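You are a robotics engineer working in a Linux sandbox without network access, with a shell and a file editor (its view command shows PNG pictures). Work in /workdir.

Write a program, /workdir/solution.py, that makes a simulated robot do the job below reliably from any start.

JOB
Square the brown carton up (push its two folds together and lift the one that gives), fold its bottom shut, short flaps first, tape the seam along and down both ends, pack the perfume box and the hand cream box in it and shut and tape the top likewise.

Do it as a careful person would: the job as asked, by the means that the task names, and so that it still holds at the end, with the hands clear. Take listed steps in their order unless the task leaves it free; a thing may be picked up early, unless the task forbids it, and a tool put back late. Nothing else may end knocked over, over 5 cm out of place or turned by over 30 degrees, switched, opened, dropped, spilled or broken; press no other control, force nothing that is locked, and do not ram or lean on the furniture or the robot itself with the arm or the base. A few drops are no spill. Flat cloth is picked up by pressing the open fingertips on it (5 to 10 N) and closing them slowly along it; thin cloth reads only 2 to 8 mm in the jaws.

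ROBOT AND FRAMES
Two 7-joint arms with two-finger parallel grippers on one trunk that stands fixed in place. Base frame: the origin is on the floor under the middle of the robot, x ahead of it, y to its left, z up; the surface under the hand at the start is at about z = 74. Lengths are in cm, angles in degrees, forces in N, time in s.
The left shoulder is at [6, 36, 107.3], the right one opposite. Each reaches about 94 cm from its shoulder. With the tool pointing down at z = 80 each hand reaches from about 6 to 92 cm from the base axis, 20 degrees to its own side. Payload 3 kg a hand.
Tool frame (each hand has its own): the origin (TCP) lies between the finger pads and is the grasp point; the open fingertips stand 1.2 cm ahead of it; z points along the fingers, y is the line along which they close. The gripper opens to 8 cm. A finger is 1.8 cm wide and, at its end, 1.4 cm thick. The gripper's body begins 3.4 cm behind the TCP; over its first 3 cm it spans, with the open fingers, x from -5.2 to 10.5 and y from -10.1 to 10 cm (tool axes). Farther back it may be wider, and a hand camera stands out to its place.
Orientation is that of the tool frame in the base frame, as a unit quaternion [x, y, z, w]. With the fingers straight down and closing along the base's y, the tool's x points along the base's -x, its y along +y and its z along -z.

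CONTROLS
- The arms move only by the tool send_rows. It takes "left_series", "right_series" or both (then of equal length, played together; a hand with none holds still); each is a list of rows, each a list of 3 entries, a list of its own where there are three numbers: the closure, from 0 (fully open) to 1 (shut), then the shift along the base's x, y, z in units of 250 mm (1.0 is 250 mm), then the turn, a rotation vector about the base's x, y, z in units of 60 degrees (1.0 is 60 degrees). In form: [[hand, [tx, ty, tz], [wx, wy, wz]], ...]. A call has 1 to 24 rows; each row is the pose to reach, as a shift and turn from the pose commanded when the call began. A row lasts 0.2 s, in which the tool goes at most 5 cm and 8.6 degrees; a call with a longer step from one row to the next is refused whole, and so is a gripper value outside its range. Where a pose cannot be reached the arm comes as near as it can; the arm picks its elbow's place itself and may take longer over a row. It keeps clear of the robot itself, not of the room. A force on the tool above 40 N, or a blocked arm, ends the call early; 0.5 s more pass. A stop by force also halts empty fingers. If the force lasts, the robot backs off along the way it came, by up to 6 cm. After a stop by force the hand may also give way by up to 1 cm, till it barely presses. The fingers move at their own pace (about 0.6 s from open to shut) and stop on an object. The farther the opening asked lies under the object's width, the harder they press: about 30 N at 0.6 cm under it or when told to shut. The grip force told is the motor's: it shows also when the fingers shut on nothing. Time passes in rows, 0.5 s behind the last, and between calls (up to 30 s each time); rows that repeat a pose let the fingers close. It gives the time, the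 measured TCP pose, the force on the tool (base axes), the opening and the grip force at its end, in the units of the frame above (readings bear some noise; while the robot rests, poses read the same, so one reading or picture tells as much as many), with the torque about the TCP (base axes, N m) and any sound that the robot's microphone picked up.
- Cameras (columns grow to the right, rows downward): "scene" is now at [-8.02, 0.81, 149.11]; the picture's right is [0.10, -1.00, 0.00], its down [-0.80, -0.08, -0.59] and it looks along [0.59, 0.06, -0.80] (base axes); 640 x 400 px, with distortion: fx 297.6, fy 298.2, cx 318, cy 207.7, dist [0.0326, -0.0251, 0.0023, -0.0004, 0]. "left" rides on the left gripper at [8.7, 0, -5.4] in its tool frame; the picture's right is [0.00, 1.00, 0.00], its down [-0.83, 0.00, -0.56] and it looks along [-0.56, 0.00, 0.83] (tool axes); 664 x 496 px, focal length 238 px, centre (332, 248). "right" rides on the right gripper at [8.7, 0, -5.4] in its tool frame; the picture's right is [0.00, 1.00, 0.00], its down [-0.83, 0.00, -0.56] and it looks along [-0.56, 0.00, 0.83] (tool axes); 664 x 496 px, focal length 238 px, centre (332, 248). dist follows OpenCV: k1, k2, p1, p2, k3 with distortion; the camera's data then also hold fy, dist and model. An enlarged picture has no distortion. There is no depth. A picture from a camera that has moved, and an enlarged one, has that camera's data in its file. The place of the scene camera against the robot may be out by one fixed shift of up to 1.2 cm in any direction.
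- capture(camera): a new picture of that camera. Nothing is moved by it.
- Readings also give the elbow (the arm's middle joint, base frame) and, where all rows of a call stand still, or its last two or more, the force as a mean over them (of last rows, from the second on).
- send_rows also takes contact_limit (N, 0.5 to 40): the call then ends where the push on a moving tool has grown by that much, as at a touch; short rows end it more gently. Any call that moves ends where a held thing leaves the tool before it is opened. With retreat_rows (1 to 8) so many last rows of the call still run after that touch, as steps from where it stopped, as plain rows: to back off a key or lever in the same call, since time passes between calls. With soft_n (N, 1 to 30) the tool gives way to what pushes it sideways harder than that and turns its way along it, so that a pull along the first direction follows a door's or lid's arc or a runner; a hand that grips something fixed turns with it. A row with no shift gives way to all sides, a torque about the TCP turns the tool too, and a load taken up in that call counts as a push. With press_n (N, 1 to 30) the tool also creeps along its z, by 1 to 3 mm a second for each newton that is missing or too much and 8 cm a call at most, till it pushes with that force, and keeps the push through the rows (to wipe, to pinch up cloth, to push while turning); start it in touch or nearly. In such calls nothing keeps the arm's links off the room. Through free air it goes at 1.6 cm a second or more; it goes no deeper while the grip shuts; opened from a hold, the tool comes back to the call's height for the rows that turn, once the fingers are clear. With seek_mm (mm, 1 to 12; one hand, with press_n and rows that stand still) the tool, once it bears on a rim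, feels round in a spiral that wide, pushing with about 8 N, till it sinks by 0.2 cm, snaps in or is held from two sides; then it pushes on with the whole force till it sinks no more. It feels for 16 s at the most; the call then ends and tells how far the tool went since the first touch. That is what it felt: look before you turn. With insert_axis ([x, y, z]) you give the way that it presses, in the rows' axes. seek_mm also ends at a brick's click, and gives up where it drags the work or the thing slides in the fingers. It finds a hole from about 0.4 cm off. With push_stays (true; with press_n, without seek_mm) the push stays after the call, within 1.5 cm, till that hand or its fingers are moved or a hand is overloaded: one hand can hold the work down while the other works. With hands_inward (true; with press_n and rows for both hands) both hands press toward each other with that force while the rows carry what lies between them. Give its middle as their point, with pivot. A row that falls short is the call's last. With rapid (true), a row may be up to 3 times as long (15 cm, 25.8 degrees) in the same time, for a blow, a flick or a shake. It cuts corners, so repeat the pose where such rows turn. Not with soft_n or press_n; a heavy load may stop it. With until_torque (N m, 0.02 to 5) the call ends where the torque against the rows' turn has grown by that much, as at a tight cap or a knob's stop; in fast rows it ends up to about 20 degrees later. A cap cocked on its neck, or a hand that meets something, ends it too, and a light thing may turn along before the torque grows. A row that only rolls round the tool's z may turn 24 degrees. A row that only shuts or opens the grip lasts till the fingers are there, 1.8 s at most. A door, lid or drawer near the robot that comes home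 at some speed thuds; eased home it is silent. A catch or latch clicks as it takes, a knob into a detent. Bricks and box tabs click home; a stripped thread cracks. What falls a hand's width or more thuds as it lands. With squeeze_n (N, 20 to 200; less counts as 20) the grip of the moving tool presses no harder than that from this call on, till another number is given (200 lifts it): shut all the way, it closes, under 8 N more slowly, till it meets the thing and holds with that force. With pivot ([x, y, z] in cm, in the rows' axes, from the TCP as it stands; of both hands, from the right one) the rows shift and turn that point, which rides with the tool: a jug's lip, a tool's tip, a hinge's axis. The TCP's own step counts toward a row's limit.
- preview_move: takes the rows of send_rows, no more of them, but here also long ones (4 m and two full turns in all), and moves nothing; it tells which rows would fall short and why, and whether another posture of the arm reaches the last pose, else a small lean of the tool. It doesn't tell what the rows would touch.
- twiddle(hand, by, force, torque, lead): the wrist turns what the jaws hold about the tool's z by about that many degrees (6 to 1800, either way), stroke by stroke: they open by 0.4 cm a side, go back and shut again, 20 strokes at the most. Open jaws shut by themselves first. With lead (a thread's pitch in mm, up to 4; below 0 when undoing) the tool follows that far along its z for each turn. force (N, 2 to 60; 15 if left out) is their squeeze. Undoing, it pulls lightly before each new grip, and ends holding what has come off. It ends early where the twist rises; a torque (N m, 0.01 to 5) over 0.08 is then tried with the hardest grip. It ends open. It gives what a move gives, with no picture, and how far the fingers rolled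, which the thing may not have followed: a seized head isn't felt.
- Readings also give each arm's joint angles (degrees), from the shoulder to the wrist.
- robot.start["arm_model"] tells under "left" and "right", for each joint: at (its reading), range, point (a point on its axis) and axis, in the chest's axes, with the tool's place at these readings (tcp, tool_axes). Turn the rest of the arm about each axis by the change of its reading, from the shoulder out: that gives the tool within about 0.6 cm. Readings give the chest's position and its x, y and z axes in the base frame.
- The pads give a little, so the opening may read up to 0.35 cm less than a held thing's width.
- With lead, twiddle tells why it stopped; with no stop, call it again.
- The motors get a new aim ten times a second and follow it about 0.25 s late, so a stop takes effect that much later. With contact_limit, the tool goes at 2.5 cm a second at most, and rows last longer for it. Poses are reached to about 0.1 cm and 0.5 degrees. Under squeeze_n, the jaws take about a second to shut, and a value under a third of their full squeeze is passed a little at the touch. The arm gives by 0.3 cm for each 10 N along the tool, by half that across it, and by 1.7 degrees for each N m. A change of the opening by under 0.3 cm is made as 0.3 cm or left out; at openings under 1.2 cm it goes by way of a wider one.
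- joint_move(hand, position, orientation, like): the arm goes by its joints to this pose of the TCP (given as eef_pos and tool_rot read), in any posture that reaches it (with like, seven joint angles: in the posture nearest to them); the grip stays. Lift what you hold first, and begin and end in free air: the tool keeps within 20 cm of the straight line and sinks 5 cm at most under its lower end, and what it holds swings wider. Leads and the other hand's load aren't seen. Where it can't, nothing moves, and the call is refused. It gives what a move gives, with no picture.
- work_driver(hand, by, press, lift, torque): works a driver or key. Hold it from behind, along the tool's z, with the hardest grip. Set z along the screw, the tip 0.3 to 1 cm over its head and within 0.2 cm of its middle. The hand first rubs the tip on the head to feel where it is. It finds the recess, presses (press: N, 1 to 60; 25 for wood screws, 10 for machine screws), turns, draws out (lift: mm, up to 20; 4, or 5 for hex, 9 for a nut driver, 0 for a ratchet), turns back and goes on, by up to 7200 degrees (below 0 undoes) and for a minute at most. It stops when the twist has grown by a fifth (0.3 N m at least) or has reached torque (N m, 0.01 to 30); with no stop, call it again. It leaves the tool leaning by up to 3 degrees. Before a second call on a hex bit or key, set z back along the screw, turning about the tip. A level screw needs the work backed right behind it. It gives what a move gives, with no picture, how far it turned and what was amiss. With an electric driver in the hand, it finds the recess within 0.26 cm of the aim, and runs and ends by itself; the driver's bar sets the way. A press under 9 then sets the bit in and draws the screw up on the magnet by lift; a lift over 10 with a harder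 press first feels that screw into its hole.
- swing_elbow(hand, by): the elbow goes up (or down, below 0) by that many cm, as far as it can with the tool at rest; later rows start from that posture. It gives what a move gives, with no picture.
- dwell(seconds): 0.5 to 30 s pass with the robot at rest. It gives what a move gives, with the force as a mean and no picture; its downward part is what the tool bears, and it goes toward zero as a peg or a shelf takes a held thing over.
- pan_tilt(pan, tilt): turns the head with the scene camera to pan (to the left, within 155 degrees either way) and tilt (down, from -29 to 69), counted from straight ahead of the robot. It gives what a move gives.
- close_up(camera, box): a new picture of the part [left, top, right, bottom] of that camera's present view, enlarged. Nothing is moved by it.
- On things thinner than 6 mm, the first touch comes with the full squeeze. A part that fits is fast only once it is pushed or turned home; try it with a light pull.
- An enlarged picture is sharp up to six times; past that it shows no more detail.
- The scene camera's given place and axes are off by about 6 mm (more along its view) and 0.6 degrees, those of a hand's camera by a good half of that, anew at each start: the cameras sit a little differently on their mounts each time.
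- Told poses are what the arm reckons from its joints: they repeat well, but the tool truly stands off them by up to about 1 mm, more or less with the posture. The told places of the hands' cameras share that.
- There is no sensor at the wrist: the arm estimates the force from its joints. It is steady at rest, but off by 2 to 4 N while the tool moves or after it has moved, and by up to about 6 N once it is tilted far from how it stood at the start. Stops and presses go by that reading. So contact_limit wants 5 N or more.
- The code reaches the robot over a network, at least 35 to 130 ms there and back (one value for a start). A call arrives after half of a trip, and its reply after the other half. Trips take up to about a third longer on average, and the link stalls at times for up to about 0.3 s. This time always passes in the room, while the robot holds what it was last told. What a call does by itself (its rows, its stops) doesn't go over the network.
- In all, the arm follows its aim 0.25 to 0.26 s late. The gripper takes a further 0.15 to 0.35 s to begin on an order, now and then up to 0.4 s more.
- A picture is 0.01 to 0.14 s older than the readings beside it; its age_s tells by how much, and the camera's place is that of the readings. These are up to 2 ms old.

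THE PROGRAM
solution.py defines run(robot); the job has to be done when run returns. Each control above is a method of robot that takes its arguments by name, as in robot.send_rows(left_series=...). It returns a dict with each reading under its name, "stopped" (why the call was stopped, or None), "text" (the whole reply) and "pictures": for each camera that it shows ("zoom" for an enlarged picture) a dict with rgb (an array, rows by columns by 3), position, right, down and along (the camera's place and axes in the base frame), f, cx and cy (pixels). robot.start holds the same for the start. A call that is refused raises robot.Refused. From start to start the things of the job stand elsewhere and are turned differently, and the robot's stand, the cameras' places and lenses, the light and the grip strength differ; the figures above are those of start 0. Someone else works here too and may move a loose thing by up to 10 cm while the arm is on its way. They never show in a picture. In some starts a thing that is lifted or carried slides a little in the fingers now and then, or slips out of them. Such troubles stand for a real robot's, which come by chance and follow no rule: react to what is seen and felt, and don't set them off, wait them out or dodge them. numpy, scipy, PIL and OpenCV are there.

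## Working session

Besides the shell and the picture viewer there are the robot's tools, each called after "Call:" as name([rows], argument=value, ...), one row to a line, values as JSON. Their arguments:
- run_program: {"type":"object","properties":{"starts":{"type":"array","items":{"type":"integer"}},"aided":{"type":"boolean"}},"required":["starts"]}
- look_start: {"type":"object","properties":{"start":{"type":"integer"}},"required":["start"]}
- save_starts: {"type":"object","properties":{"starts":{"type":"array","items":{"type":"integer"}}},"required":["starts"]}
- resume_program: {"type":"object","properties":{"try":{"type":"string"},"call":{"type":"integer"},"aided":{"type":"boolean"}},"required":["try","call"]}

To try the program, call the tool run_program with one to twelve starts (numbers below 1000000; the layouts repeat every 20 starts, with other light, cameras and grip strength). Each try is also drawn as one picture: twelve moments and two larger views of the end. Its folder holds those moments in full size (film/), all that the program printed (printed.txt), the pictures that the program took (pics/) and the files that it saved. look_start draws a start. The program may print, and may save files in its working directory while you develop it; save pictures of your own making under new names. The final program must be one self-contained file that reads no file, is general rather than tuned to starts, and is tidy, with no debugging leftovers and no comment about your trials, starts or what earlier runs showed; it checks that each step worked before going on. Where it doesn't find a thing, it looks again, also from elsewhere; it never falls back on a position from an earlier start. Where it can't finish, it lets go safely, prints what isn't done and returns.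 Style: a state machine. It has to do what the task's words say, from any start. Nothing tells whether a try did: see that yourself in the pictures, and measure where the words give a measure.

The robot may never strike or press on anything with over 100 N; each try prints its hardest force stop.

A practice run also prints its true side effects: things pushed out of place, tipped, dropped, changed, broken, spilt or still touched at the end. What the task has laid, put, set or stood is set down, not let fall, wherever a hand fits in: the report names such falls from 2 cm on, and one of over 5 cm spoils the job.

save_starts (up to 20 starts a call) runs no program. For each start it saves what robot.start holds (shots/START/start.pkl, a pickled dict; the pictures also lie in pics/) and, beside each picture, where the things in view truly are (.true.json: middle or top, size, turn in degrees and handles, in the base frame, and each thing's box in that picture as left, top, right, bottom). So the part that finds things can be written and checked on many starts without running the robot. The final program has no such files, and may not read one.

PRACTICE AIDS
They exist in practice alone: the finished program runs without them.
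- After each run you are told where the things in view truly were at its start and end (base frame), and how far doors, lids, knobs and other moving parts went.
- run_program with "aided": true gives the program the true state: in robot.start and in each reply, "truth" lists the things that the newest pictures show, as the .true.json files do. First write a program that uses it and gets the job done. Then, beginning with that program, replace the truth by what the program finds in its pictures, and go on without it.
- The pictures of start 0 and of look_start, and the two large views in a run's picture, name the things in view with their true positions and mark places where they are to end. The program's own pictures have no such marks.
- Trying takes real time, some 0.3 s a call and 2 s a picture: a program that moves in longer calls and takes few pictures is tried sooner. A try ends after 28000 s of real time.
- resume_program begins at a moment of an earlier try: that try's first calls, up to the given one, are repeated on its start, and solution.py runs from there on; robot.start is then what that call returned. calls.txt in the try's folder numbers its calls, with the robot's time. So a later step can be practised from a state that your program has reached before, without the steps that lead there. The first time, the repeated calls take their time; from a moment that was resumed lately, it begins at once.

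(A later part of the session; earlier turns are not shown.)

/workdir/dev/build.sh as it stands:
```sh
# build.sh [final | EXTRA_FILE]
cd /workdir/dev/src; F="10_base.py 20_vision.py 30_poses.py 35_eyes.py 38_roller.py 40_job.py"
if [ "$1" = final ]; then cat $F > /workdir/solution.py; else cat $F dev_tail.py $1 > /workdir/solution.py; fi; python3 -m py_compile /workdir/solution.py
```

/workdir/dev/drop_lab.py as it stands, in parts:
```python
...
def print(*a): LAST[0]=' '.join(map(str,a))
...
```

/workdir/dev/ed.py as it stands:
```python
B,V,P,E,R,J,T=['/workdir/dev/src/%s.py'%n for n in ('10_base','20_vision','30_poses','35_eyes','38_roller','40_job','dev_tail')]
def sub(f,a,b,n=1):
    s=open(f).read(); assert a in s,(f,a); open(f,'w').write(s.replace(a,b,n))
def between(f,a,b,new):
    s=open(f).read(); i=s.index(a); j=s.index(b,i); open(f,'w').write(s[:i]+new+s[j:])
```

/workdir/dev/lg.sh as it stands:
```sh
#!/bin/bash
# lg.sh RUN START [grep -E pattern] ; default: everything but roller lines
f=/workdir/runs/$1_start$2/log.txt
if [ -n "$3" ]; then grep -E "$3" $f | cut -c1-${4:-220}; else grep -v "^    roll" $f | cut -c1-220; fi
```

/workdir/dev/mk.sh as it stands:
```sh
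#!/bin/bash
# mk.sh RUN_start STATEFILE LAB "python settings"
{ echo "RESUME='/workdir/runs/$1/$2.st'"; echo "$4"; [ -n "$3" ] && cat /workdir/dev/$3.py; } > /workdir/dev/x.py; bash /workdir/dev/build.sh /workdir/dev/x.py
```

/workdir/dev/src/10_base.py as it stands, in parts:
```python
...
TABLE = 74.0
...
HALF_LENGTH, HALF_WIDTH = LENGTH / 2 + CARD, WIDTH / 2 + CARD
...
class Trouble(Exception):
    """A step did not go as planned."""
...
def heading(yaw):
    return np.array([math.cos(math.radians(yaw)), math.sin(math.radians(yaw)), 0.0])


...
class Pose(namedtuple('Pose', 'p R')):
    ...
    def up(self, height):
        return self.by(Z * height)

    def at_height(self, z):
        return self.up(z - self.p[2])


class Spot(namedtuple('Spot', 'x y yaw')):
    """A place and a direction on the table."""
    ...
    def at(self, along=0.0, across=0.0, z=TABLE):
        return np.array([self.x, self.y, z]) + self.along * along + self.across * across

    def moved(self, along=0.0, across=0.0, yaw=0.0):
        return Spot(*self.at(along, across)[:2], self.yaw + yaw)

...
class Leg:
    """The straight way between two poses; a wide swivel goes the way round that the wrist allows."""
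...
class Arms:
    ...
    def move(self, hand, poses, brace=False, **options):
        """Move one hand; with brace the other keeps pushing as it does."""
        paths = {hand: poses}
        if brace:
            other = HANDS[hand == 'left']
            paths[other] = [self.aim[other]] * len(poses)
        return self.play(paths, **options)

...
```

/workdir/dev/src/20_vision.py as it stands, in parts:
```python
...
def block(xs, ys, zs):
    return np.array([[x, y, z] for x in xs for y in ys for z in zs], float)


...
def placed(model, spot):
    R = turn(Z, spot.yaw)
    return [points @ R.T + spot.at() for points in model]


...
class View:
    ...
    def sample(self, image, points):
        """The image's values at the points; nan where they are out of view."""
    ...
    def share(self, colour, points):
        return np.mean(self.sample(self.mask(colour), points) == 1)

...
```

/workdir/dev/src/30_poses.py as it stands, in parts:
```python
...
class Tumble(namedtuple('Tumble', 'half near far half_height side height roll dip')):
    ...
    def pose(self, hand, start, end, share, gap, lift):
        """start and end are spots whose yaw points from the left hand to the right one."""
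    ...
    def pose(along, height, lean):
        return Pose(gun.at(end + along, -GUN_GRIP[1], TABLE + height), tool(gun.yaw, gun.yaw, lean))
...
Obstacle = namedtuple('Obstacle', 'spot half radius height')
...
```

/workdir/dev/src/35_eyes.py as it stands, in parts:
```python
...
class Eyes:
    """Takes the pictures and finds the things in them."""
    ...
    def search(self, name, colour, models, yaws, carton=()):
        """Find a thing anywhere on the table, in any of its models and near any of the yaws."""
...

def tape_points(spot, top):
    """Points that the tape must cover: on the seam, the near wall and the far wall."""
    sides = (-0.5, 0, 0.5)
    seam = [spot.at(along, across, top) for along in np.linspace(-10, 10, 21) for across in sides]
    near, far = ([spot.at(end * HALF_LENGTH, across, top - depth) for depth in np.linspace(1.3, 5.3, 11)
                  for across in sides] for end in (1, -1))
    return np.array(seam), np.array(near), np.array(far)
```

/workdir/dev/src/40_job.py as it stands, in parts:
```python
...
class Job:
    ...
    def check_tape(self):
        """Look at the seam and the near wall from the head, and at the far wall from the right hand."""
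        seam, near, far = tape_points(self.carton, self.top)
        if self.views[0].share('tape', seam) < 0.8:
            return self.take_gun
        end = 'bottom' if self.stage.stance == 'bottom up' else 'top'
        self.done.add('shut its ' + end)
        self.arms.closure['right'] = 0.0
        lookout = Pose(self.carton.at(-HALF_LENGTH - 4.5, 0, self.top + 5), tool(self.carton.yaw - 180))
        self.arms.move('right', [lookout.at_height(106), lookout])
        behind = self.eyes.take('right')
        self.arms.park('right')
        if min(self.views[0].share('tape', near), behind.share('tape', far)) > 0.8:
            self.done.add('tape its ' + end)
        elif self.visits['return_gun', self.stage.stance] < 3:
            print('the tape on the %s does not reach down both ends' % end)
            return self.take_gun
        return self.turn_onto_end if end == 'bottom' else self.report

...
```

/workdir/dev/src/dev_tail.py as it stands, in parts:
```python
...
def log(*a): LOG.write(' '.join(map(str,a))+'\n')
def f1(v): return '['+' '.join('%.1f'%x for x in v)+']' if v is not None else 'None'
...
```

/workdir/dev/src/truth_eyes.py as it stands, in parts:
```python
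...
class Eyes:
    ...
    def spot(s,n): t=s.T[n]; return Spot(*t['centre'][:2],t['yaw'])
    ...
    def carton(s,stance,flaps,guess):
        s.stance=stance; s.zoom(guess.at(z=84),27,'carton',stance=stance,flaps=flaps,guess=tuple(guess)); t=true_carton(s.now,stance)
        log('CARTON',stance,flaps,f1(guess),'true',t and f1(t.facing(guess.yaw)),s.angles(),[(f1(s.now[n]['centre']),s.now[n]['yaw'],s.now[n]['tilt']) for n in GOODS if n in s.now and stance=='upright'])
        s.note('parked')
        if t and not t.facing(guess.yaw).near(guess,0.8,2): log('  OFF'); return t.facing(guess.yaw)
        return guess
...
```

```bash
cd /workdir && cat > /tmp/e.py <<'EOF'
exec(open('/workdir/dev/ed.py').read())
between(E,'def tape_points(spot, top):','XXXX' if False else '    sides = (-0.5','''def by_far_edge(view, spot, top):
    """The shut carton's spot, shifted to where the view shows its lit top ending at the far wall."""
    shifts = np.arange(-1.6, 1.6, 0.05)
    lines = np.array([[spot.at(shift - HALF_LENGTH, across, top) for across in np.linspace(-1.5, 1.5, 13)]
                      for shift in shifts])
    light = np.nan_to_num(view.sample(view.light, lines)).mean(1)
    return spot.moved(shifts[2 + np.argmax(light[4:] - light[:-4])])


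def seam_points(spot, top):
    return placed([block(np.linspace(-10, 10, 21), (-0.5, 0, 0.5), [top - TABLE])], spot)[0]


def tail_points(spot, top, end):
    """Points that the tape must cover on the near (1) or the far (-1) wall."""
    return placed([block([end * HALF_LENGTH], (-0.5, 0, 0.5), top - TABLE - np.linspace(1.3, 5.3, 11))], spot)[0]
''')
s=open(E).read(); i=s.index('    sides = (-0.5'); open(E,'w').write(s[:i])
sub(J,'''        seam, near, far = tape_points(self.carton, self.top)
        if self.views[0].share('tape', seam) < 0.8:''','''        if self.views[0].share('tape', seam_points(self.carton, self.top)) < 0.8:''')
sub(J,'''        if min(self.views[0].share('tape', near), behind.share('tape', far)) > 0.8:''','''        near = self.views[0].share('tape', tail_points(self.carton, self.top, 1))
        far = behind.share('tape', tail_points(by_far_edge(behind, self.carton, self.top), self.top, -1))
        if min(near, far) > 0.8:''')
EOF
python3 /tmp/e.py; tail -22 dev/src/35_eyes.py
cat > dev/box_lab.py <<'EOF'

PLAN_DROPS=list(globals().get('DROPS',[0.5]))
def prepare(job,state):
    a=job.arms; old=job.carry_box
    job.VISITS={**job.VISITS,'pack':30,'recover':30,'check_box':30}
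    def carry_box(goal):
        u=PLAN_DROPS.pop(0) if PLAN_DROPS else None
        if u is None: return old(goal)
        ways=[a.aim['left'],a.aim['left'].at_height(99),goal.at_height(99),goal.up(2.4)]
        a.move('left',ways[1:int(u)+1]+[Leg('left',ways[int(u)],ways[int(u)+1]).pose(u%1)])
        log('DROP %.2f'%u,f1(a.aim['left'].p)); a.closure['left']=0.0
        with suppress(Trouble): a.move('left',[a.aim['left']],hold=3)
        raise Trouble('lab drop')
    job.carry_box=carry_box
_box=Eyes.box
def box_true(s,n,*a):
    try: return _box(s,n,*a)
    finally:
        t=s.robot.A.get(n); log('    TRUE',n,t and (t['centre'],t['yaw'],t.get('tilt')))
Eyes.box=box_true
EOF
ls runs/106_start151/S*pack*; grep -A12 "STATE.* pack" runs/106_start151/log.txt | head -30 | cut -c1-200
```

```text
            return np.nanmean(view.sample(view.light, edge - 0.5 * spot.across) - view.sample(view.light, edge + 0.5 * Z))
        contrasts = np.nan_to_num([contrast(angle) for angle in angles])
        found.append(angles[contrasts >= contrasts.max() - 0.2 * abs(contrasts.max())].mean())
    return found


def by_far_edge(view, spot, top):
    """The shut carton's spot, shifted to where the view shows its lit top ending at the far wall."""
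    shifts = np.arange(-1.6, 1.6, 0.05)
    lines = np.array([[spot.at(shift - HALF_LENGTH, across, top) for across in np.linspace(-1.5, 1.5, 13)]
                      for shift in shifts])
    light = np.nan_to_num(view.sample(view.light, lines)).mean(1)
    return spot.moved(shifts[2 + np.argmax(light[4:] - light[:-4])])


def seam_points(spot, top):
    return placed([block(np.linspace(-10, 10, 21), (-0.5, 0, 0.5), [top - TABLE])], spot)[0]


def tail_points(spot, top, end):
    """Points that the tape must cover on the near (1) or the far (-1) wall."""
    return placed([block([end * HALF_LENGTH], (-0.5, 0, 0.5), top - TABLE - np.linspace(1.3, 5.3, 11))], spot)[0]
runs/106_start151/S185_pack.st
runs/106_start151/S210_pack.st
STATE #185 t=408 pack elbows 33 -35
    box [63.8 26.7 136.8] err(al 1.01 ac -0.69 yaw 0.8) (0.6s)
    from_hands perfume box [64.1 25.7 135.8] guess [63.8 26.7 136.8] err(al 0.14 ac -0.13 yaw -0.2) (0.1s)
    touch True left z 77.49 w5.00 (0.0s)
STATE #202 t=446 check_box elbows 31 -31
    share 0.21 (0.0s)
STATE #204 t=446 inspect elbows 23 -31
    carton ('upright', 0, -50) [55.6 -14.9 244.5] planned [55.5 -14.9 245.0] err(al -0.13 ac 0.12 yaw 1.7) Ktf=-50 Kw=88 ftf=-49 lbf=91 lw=92 (0.5s)
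STATE #210 t=453 pack elbows 31 -31
    box [55.7 17.4 141.0] err(al 0.96 ac -0.43 yaw 0.0) (0.6s)
    from_hands hand cream box [56.0 16.7 141.0] guess [55.7 17.4 141.0] err(al 0.28 ac -0.09 yaw 0.0) (0.1s)
    touch True left z 80.79 w4.07 (0.0s)
STATE #227 t=489 check_box elbows 31 -31
    share 0.23 (0.0s)
STATE #229 t=490 inspect elbows 23 -31
    carton ('upright', 0, -50) [55.6 -14.9 243.8] planned [55.6 -14.9 245.0] err(al -0.13 ac 0.12 yaw 1.0) Ktf=-50 Kw=88 ftf=-49 lbf=91 lw=92 (0.4s)
STATE #235 t=499 fold_short_flaps elbows 31 -32
STATE #240 t=521 inspect elbows 31 -36
    jury {'upright/0/-50': 88.8, 'upright/92/-50': 100.0}
    carton ('upright', 92, -50) [55.5 -15.0 244.8] planned [55.6 -14.9 245.0] err(al 0.02 ac 0.07 yaw 2.1) Ktf=-50 Kw=88 ftf=-49 lbf=91 ltf=94 lw=92 (1.4s)
STATE #246 t=526 check_short_flaps elbows 32 -33
```

```bash
cd /workdir && bash dev/mk.sh 106_start151 S185_pack box_lab "DROPS=[0.3,1.35,None,2.4]; UNTIL=['check_short_flaps']"
```

```text
(no output)
```

Call:
resume_program(try="106_start151", call=185, aided=true)

```text
start 151: the program ran to its end; ended at 637 s after 139 calls; force stops 0; side effects: none; picture: runs/107_start151/film.png
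truly, at the start (base frame, cm): brown carton middle [64.0, -9.4, 74.2], turned -70.0 degrees; perfume box middle [64.1, 25.5, 76.4], turned 136.0 degrees; brown carton inside top [60.1, -10.9, 81.8], turned -70.0 degrees; hand cream box middle [56.2, 16.5, 76.2], turned 141.0 degrees; wooden tray middle [60.2, 21.0, 74.6], turned -131.0 degrees; brown carton front bottom flap middle [55.9, -12.4, 74.2], turned to 0.0 degrees (shut 90.0, open 0.0); brown carton left bottom flap middle [55.1, -9.0, 74.8], turned to 0.0 degrees (shut 90.0, open 0.0); brown carton back bottom flap middle [61.2, -26.5, 75.1], turned to 0.0 degrees (shut 90.0, open 0.0); brown carton left wall middle [62.8, -6.1, 74.8], turned to 2.0 degrees (shut 90.0, open 0.0); brown carton back wall middle [69.3, -23.4, 75.1], turned to 178.0 degrees (shut 90.0, open 0.0); brown carton left top flap middle [70.5, -3.2, 74.8], turned to 0.0 degrees (shut 90.0, open 0.0); brown carton front top flap middle [72.1, -6.4, 74.2], turned to 0.0 degrees (shut 90.0, open 0.0); brown carton back top flap middle [77.3, -20.4, 75.1], turned to 0.0 degrees (shut 90.0, open 0.0); red tape gun middle [60.3, -48.2, 76.9], turned -23.0 degrees
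truly, at the end (base frame, cm): brown carton middle [48.6, -11.4, 79.0], turned 65.0 degrees; perfume box middle [55.0, -14.7, 76.3], turned -24.0 degrees; hand cream box middle [55.3, -14.8, 79.9], turned -25.0 degrees; brown carton left top flap middle [52.4, -21.7, 83.1], turned to 94.0 degrees (shut 90.0, open 0.0); brown carton left wall middle [50.7, -25.1, 79.0], turned to 92.1 degrees (shut 90.0, open 0.0); red tape gun middle [60.7, -48.5, 76.9], turned -23.0 degrees; wooden tray middle [60.2, 21.0, 74.6], turned -131.0 degrees; brown carton back top flap middle [64.9, -19.8, 86.3], turned to -49.8 degrees (shut 90.0, open 0.0); brown carton front top flap middle [46.0, -10.2, 86.3], turned to -49.3 degrees (shut 90.0, open 0.0); brown carton left bottom flap middle [52.4, -21.7, 74.6], turned to 91.0 degrees (shut 90.0, open 0.0); brown carton back wall middle [62.3, -18.5, 79.0], turned to 87.9 degrees (shut 90.0, open 0.0)
truly, parts that move: brown carton front bottom flap turns from 90 (shut) to 0 (open) degrees: 0 at the start, 0 to 90.4 on the way, 90.1 at the end; brown carton left bottom flap turns from 90 (shut) to 0 (open) degrees: 0 at the start, 0 to 156.8 on the way, 91 at the end; brown carton back bottom flap turns from 90 (shut) to 0 (open) degrees: 0 at the start, 0 to 90.4 on the way, 90.2 at the end; brown carton left wall turns from 90 (shut) to 0 (open) degrees: 2 at the start, 2 to 135 on the way, 92.1 at the end; brown carton back wall turns from 90 (shut) to 0 (open) degrees: 178 at the start, 45 to 178 on the way, 87.9 at the end; brown carton left top flap turns from 90 (shut) to 0 (open) degrees: 0 at the start, 0 to 156.7 on the way, 94 at the end; brown carton front top flap turns from 90 (shut) to 0 (open) degrees: 0 at the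 start, -94 to 11.4 on the way, -49.3 at the end; brown carton back top flap turns from 90 (shut) to 0 (open) degrees: 0 at the start, -95 to 11.3 on the way, -49.8 at the end
pack: lab drop
pack: lab drop
pack: lab drop
```

```bash
cd /workdir && bash dev/lg.sh 107 151 "STATE|DROP|TRUE|box|touch|share|route|stroke|#|Trace|Error" 190 | grep -v inspect
```

```text
STATE #185 t=409 pack elbows 0 0
    TRUE perfume box ([64.1, 25.5, 76.4], 136.0, 0)
    box [63.8 26.7 -43.0] err(al -1.01 ac 0.66 yaw 1.0) (0.7s)
    from_hands perfume box [64.1 25.7 136.0] guess [63.8 26.7 137.0] err(al 0.19 ac -0.14 yaw 0.0) (0.1s)
DROP 0.30 [63.6 26.1 85.6]
STATE #197 t=426 recover elbows 31 -32
STATE #207 t=436 check_box elbows 31 -32
    share 0.00 (0.0s)
STATE #216 t=451 pack elbows 31 -32
    TRUE perfume box ([64.2, 25.6, 76.4], 136.0, 0)
    box [63.9 26.8 -43.2] err(al -1.02 ac 0.71 yaw 0.8) (0.6s)
    from_hands perfume box [64.1 25.9 135.5] guess [63.9 26.8 136.8] err(al 0.25 ac -0.15 yaw -0.5) (0.1s)
DROP 1.35 [61.0 11.8 99.0]
   #228 send_rows ['heard: thud'] None
STATE #228 t=470 recover elbows 31 -32
STATE #238 t=479 check_box elbows 31 -32
    share 0.00 (0.0s)
STATE #247 t=493 pack elbows 31 -32
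    TRUE perfume box None
    box [67.4 7.6 106.5]  (0.7s)
    from_hands perfume box [67.9 7.3 104.5] guess [67.4 7.6 106.5]  (0.1s)
    touch True left z 77.91 w5.00 (0.0s)
STATE #263 t=527 check_box elbows 23 -32
    share 0.22 (0.0s)
STATE #271 t=535 pack elbows 31 -32
    TRUE hand cream box ([55.8, 16.4, 76.2], 138.0, 0)
    box [55.4 17.5 138.2] err(al 0.99 ac -0.55 yaw 0.2) (0.6s)
    from_hands hand cream box [55.7 16.7 137.8] guess [55.4 17.5 138.2] err(al 0.26 ac -0.19 yaw -0.2) (0.1s)
DROP 2.40 [56.1 -15.2 92.7]
   #284 send_rows ['heard: thud'] None
STATE #284 t=557 recover elbows 31 -32
STATE #294 t=568 check_box elbows 31 -32
    share 0.23 (0.0s)
    touch True left z 80.78 w4.07 (0.0s)
STATE #305 t=600 check_box elbows 27 -32
    share 0.23 (0.0s)
STATE #313 t=608 fold_short_flaps elbows 31 -32
STATE #324 t=637 check_short_flaps elbows 32 -34
```

```bash
cd /workdir && ls runs/106_start153/S*pack* && bash dev/mk.sh 106_start153 $(basename $(ls runs/106_start153/S*pack* | head -1) .st) box_lab "DROPS=[1.12,1.6,None,1.8]; UNTIL=['check_short_flaps']"
```

```text
runs/106_start153/S189_pack.st
runs/106_start153/S213_pack.st
```

Call:
resume_program(try="106_start153", call=189, aided=true)

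```text
start 153: the program ran to its end; ended at 602 s after 97 calls; force stops 0; side effects: parcel scent was dropped, not set down; picture: runs/108_start153/film.png
truly, at the start (base frame, cm): brown carton middle [50.5, -13.5, 74.2], turned -90.0 degrees; perfume box middle [50.3, 12.7, 76.4], turned -65.0 degrees; brown carton inside top [46.2, -13.5, 81.8], turned -90.0 degrees; hand cream box middle [60.9, 18.1, 76.2], turned -61.0 degrees; brown carton back wall middle [50.5, -28.5, 75.1], turned to 178.0 degrees (shut 90.0, open 0.0); brown carton back top flap middle [59.1, -28.5, 75.1], turned to 0.0 degrees (shut 90.0, open 0.0); brown carton back bottom flap middle [41.8, -28.5, 75.1], turned to 0.0 degrees (shut 90.0, open 0.0); wooden tray middle [55.6, 15.4, 74.6], turned 27.0 degrees; red tape gun middle [52.6, -52.0, 76.9], turned 0.0 degrees; brown carton front top flap middle [59.1, -13.5, 74.2], turned to 0.0 degrees (shut 90.0, open 0.0); brown carton left wall middle [50.5, -10.0, 74.8], turned to 2.0 degrees (shut 90.0, open 0.0); brown carton left top flap middle [58.7, -10.0, 74.8], turned to 0.0 degrees (shut 90.0, open 0.0); brown carton front bottom flap middle [41.8, -13.5, 74.2], turned to 0.0 degrees (shut 90.0, open 0.0); brown carton left bottom flap middle [42.2, -10.0, 74.8], turned to 0.0 degrees (shut 90.0, open 0.0); carton leaflet middle [90.5, -21.0, 87.3], turned -90.0 degrees
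truly, at the end (base frame, cm): brown carton middle [46.7, -10.1, 79.0], turned 74.0 degrees; perfume box middle [55.6, -11.0, 77.1], turned 139.0 degrees; hand cream box middle [53.1, -15.5, 76.8], turned 145.0 degrees; red tape gun middle [53.4, -52.2, 76.9], turned 1.0 degrees; brown carton left top flap middle [52.1, -19.8, 84.5], turned to 72.9 degrees (shut 90.0, open 0.0); brown carton left wall middle [51.0, -23.3, 79.0], turned to 92.2 degrees (shut 90.0, open 0.0); wooden tray middle [55.6, 15.4, 74.6], turned 27.0 degrees; brown carton right top flap middle [56.0, -5.1, 84.8], turned to 68.5 degrees (shut 90.0, open 0.0); brown carton back top flap middle [64.1, -15.7, 86.3], turned to -48.4 degrees (shut 90.0, open 0.0); brown carton front top flap middle [44.0, -9.3, 86.3], turned to -48.9 degrees (shut 90.0, open 0.0); brown carton right wall middle [57.1, -1.8, 79.0], turned to 92.2 degrees (shut 90.0, open 0.0); brown carton left bottom flap middle [52.2, -19.6, 74.6], turned to 89.9 degrees (shut 90.0, open 0.0)
truly, parts that move: brown carton back wall turns from 90 (shut) to 0 (open) degrees: 178 at the start, 45 to 178 on the way, 87.8 at the end; brown carton back top flap turns from 90 (shut) to 0 (open) degrees: 0 at the start, -94.5 to 11.3 on the way, -48.4 at the end; brown carton back bottom flap turns from 90 (shut) to 0 (open) degrees: 0 at the start, 0 to 90.4 on the way, 90.2 at the end; brown carton front top flap turns from 90 (shut) to 0 (open) degrees: 0 at the start, -94.2 to 11.3 on the way, -48.9 at the end; brown carton left wall turns from 90 (shut) to 0 (open) degrees: 2 at the start, 2 to 135 on the way, 92.2 at the end; brown carton left top flap turns from 90 (shut) to 0 (open) degrees: 0 at the start, 0 to 122.5 on the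 way, 72.9 at the end; brown carton front bottom flap turns from 90 (shut) to 0 (open) degrees: 0 at the start, 0 to 90.4 on the way, 90.2 at the end; brown carton left bottom flap turns from 90 (shut) to 0 (open) degrees: 0 at the start, 0 to 154.6 on the way, 89.9 at the end
pack: lab drop
pack: lab drop
```

```bash
cd /workdir && bash dev/lg.sh 108 153 "STATE|DROP|TRUE|box|touch|share|route|stroke|#|Trace|Error" 170 | grep -v "inspect\|from_hands\|recover"
```

```text
STATE #189 t=424 pack elbows 0 0
    TRUE perfume box ([50.3, 12.7, 76.4], -65.0, 0)
    box [50.1 12.6 113.8] err(al 0.02 ac 0.20 yaw -1.2) (0.7s)
DROP 1.12 [50.7 9.9 99.0]
   #201 send_rows ['heard: thud'] None
STATE #211 t=451 check_box elbows 31 -32
    share 0.00 (0.0s)
STATE #220 t=467 pack elbows 31 -32
    TRUE perfume box ([50.8, 10.2, 76.8], -84.0, 3)
    box [51.0 10.3 97.8] err(al 0.05 ac -0.17 yaw 1.8) (0.7s)
DROP 1.60 [53.8 -4.9 99.0]
STATE #242 t=497 check_box elbows 32 -32
    share 0.18 (0.0s)
STATE #251 t=512 pack elbows 31 -32
    TRUE hand cream box ([60.9, 18.1, 76.2], -61.0, 0)
    box [60.9 18.0 119.8] err(al -0.06 ac 0.04 yaw 0.8) (0.6s)
    touch True left z 82.24 w4.06 (0.0s)
STATE #267 t=543 check_box elbows 29 -32
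    share 0.17 (0.0s)
STATE #275 t=551 fold_short_flaps elbows 31 -32
STATE #286 t=601 check_short_flaps elbows 32 -34
```

```bash
cd /workdir && cat > dev/moved.py <<'EOF'
import glob,re,numpy as np
F=lambda s:np.array([float(x) for x in s.split()])
n=0
for f in sorted(glob.glob('/workdir/runs/*/log.txt')):
    L=open(f).read().split('\n'); s=[l for l in L if l.startswith('    survey')]
    if not s: continue
    v=[F(x) for x in re.findall(r'\[([-\d. ]+)\]',s[0].split('goods')[1])]
    if len(v)<4: continue
    n+=1; out=[]
    g=[F(re.search(r'\[([-\d. ]+)\]',l)[1]) for l in L if l.startswith('    from_hands gun')][:1]
    p=[F(re.search(r'\[([-\d. ]+)\]',l)[1]) for l in L if l.startswith('    from_hands perf')][:1]
    h=[F(re.search(r'\[([-\d. ]+)\]',l)[1]) for l in L if l.startswith('    from_hands hand')][:1]
    c=[F(re.search(r'\[([-\d. ]+)\]',l)[1]) for l in L if l.startswith('    from_hands carton')][:1]
    for name,a,b in(('perfume',v[0],p),('cream',v[1],h),('gun',v[2],g),('carton',v[3],c)):
        if b and np.hypot(*(a-b[0])[:2])>1.5: out.append('%s %.1f'%(name,np.hypot(*(a-b[0])[:2])))
    for l in L:
        m=re.match(r'    carton \((.*?)\) \[(.*?)\] planned \[(.*?)\]',l)
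        if m and np.hypot(*(F(m[2])-F(m[3]))[:2])>2.5: out.append('C(%s) %.1f'%(m[1],np.hypot(*(F(m[2])-F(m[3]))[:2])))
    if out: print(f[14:-8],out[:4])
print(n)
EOF
python3 dev/moved.py
```

```text
065_start1 ["C('bottom up', 92, 50) 2.9"]
074_start10 ["C('bottom up', 92, 50) 20.8"]
081_start19 ["C('bottom up', 92, 50) 2.7"]
084_start12 ["C('on end', 0, 0) 8.1"]
092_start14 ['gun 1.9']
092_start19 ["C('bottom up', 92, 50) 7.5"]
093_start118 ["C('bottom up', 92, 90) 25.9"]
094_start103 ["C('lying', 30, 0) 8.6"]
099_start121 ["C('bottom up', 92, 50) 2.7"]
100_start134 ['gun 2.4']
106_start148 ['perfume 1.6']
63
```

```bash
cd /workdir && for r in 100_start134 106_start153 106_start151 106_start144; do echo $r; grep -E "roll \[(-9.1 -1.8|-9.4 2.8|-11.0 -8.1)" runs/$r/log.txt | cut -c10-100; done; grep -n "rip" runs/100_start134/calls.txt | head -5 | cut -c1-300
```

```text
100_start134
[-11.0 -8.1 86.0] lag -0.57 dz 0.02 F[1.0 3.2 -2.7] w2.27 g21 slide 0.00 0 (0.0s)
[-9.1 -1.8 86.0] lag -0.61 dz 0.01 F[1.8 2.2 -3.2] w2.48 g21 slide 0.00 1 (0.0s)
[-9.4 2.8 98.0] lag -0.03 dz 0.00 F[-0.2 -0.7 -3.5] w2.21 g21 slide 0.00 0 (0.0s)
[-11.0 -8.1 86.0] lag -0.60 dz -0.01 F[2.7 2.9 -1.6] w2.27 g22 slide 0.00 0 (0.0s)
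[-9.1 -1.8 86.0] lag -0.67 dz 0.00 F[2.7 1.6 -2.3] w2.46 g21 slide 0.00 1 (0.0s)
[-9.4 2.8 98.0] lag -0.01 dz 0.00 F[1.4 -0.3 -3.1] w2.21 g21 slide 0.00 0 (0.0s)
[-11.0 -8.1 86.0] lag -0.42 dz 0.02 F[2.1 1.9 -2.7] w2.29 g21 slide 0.00 0 (0.0s)
[-9.1 -1.8 86.0] lag -0.52 dz -0.01 F[2.8 2.0 -3.8] w2.48 g21 slide 0.00 1 (0.0s)
[-9.4 2.8 98.0] lag 0.03 dz 0.04 F[-0.2 0.6 -0.7] w2.21 g21 slide 0.00 1 (0.0s)
[-11.0 -8.1 86.0] lag -0.44 dz 0.06 F[1.3 4.3 -1.4] w2.31 g21 slide 0.00 0 (0.0s)
[-9.1 -1.8 86.0] lag -0.42 dz -0.01 F[1.9 2.6 -4.5] w2.52 g21 slide 0.00 2 (0.0s)
[-9.4 2.8 98.0] lag 0.11 dz 0.00 F[-0.9 1.2 -1.2] w2.21 g21 slide 0.00 0 (0.0s)
106_start153
[-11.0 -8.1 86.0] lag -0.61 dz 0.08 F[5.2 2.6 -2.8] w2.33 g20 slide 0.00 0 (0.0s)
[-9.1 -1.8 86.0] lag -0.59 dz -0.04 F[4.2 2.3 -5.2] w2.54 g20 slide 0.00 1 (0.0s)
[-9.4 2.8 98.0] lag -0.03 dz -0.01 F[1.4 0.8 -3.5] w2.20 g20 slide 0.00 0 (0.0s)
[-11.0 -8.1 86.0] lag -0.57 dz 0.04 F[4.7 4.5 -2.6] w2.29 g20 slide 0.00 1 (0.0s)
[-9.1 -1.8 86.0] lag -0.60 dz 0.02 F[5.8 2.4 -4.9] w2.50 g20 slide 0.00 0 (0.0s)
[-9.4 2.8 98.0] lag 0.01 dz 0.00 F[1.3 1.7 -3.5] w2.20 g21 slide 0.00 0 (0.0s)
106_start151
[-11.0 -8.1 86.0] lag -0.50 dz 0.10 F[3.0 4.0 -5.1] w2.27 g24 slide 0.00 0 (0.0s)
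[-9.1 -1.8 86.0] lag -0.64 dz 0.07 F[4.4 3.7 -4.9] w2.45 g24 slide 0.00 1 (0.0s)
[-9.4 2.8 98.0] lag -0.01 dz -0.01 F[-1.1 1.9 -5.6] w2.20 g24 slide 0.00 0 (0.0s)
[-11.0 -8.1 86.0] lag -0.63 dz 0.00 F[3.6 4.1 -4.1] w2.23 g24 slide 0.00 1 (0.0s)
[-9.1 -1.8 86.0] lag -0.65 dz 0.01 F[3.6 2.7 -6.9] w2.45 g24 slide 0.00 3 (0.0s)
[-9.4 2.8 98.0] lag 0.02 dz -0.02 F[-2.7 1.1 -5.2] w2.20 g24 slide 0.00 0 (0.0s)
106_start144
[-11.0 -8.1 86.0] lag -0.94 dz 0.12 F[6.3 4.0 -4.2] w2.22 g41 slide 0.00 0 (0.0s)
[-9.1 -1.8 86.0] lag -1.07 dz 0.01 F[4.5 4.0 -3.8] w2.38 g41 slide 0.00 1 (0.0s)
[-9.4 2.8 98.0] lag -0.06 dz -0.01 F[2.2 1.5 -4.2] w2.21 g41 slide 0.00 1 (0.0s)
[-11.0 -8.1 86.0] lag -0.97 dz 0.07 F[8.6 5.0 -2.9] w2.26 g41 slide 0.00 1 (0.0s)
[-9.1 -1.8 86.0] lag -1.01 dz 0.10 F[7.8 4.0 -5.3] w2.45 g41 slide 0.00 3 (0.0s)
[-9.4 2.8 98.0] lag 0.08 dz -0.02 F[1.5 2.2 -4.7] w2.21 g41 slide 0.00 2 (0.0s)
```

```bash
cd /workdir && bash dev/build.sh final && awk 'length>120{print FILENAME": "FNR": "length}' dev/src/[1-4]*.py; cat > dev/lint.py <<'EOF'
import ast,re,collections
src=open('/workdir/solution.py').read(); t=ast.parse(src)
words=collections.Counter(re.findall(r'[A-Za-z_]\w*',src))
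for n in ast.walk(t):
    if isinstance(n,(ast.FunctionDef,ast.ClassDef)) and words[n.name]<2 and not n.name.startswith('__'): print('unused def',n.name)
    if isinstance(n,ast.Name) and isinstance(n.ctx,ast.Store) and words[n.id]<2: print('unused name',n.id,n.lineno)
    if isinstance(n,ast.Attribute) and isinstance(n.ctx,ast.Store) and words[n.attr]<2: print('unused attr',n.attr,n.lineno)
    if isinstance(n,(ast.Import,ast.ImportFrom)):
        for a in n.names:
            if words[a.asname or a.name]<2: print('unused import',a.name)
    if isinstance(n,ast.FunctionDef):
        loads={x.id for x in ast.walk(n) if isinstance(x,ast.Name) and isinstance(x.ctx,ast.Load)}
        for x in ast.walk(n):
            if isinstance(x,ast.Name) and isinstance(x.ctx,ast.Store) and x.id not in loads and x.id!='_': print('unused local',n.name,x.id)
        for a in n.args.args:
            if a.arg not in loads and a.arg!='self': print('unused arg',n.name,a.arg)
print(len(src.split('\n')),'lines')
EOF
python3 dev/lint.py; grep -n "'table'" solution.py; awk 'length>120' solution.py
```

```text
dev/src/20_vision.py: 49: 123
dev/src/30_poses.py: 234: 121
dev/src/35_eyes.py: 56: 123
dev/src/35_eyes.py: 159: 122
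1738 lines
373:COLOURS = {'table': [(-0.035, 0.03, -0.1, 0.1)],
    return np.array([centre + heading(a) * radius + Z * z for a in range(0, 360, 15) for z in (-half_height, half_height)])
        parts = [Obstacle(carton.moved(*(low + high)[:2] / 2), (high - low)[:2] / 2, 0, high[2]) for low, high in bounds]
        spots = {name: closer[name] or Spot(*(spot.at() + self.shift)[:2], spot.yaw) for name, (spot, _) in things.items()}
            return np.nanmean(view.sample(view.light, edge - 0.5 * spot.across) - view.sample(view.light, edge + 0.5 * Z))
```

```bash
cd /workdir && cat > /tmp/e.py <<'EOF'
exec(open('/workdir/dev/ed.py').read())
sub(V,"""COLOURS = {'table': [(-0.035, 0.03, -0.1, 0.1)],
           'wood':""","""COLOURS = {'wood':""")
sub(V,"""    return np.array([centre + heading(a) * radius + Z * z for a in range(0, 360, 15) for z in (-half_height, half_height)])""",
"""    return np.array([centre + heading(a) * radius + Z * z
                     for a in range(0, 360, 15) for z in (-half_height, half_height)])""")
sub(P,"""        parts = [Obstacle(carton.moved(*(low + high)[:2] / 2), (high - low)[:2] / 2, 0, high[2]) for low, high in bounds]""",
"""        parts = [Obstacle(carton.moved(*(low + high)[:2] / 2), (high - low)[:2] / 2, 0, high[2])
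                 for low, high in bounds]""")
sub(E,"""        spots = {name: closer[name] or Spot(*(spot.at() + self.shift)[:2], spot.yaw) for name, (spot, _) in things.items()}""",
"""        spots = {name: closer[name] or Spot(*(spot.at() + self.shift)[:2], spot.yaw)
                 for name, (spot, _) in things.items()}""")
sub(E,"""            return np.nanmean(view.sample(view.light, edge - 0.5 * spot.across) - view.sample(view.light, edge + 0.5 * Z))""",
"""            lit, shaded = view.sample(view.light, np.array([edge - 0.5 * spot.across, edge + 0.5 * Z]))
            return np.nanmean(lit - shaded)""")
EOF
python3 /tmp/e.py; bash dev/build.sh final; python3 dev/lint.py; bash dev/build.sh; rm -rf dev/src_109; cp -r dev/src dev/src_109
```

```text
1741 lines
```

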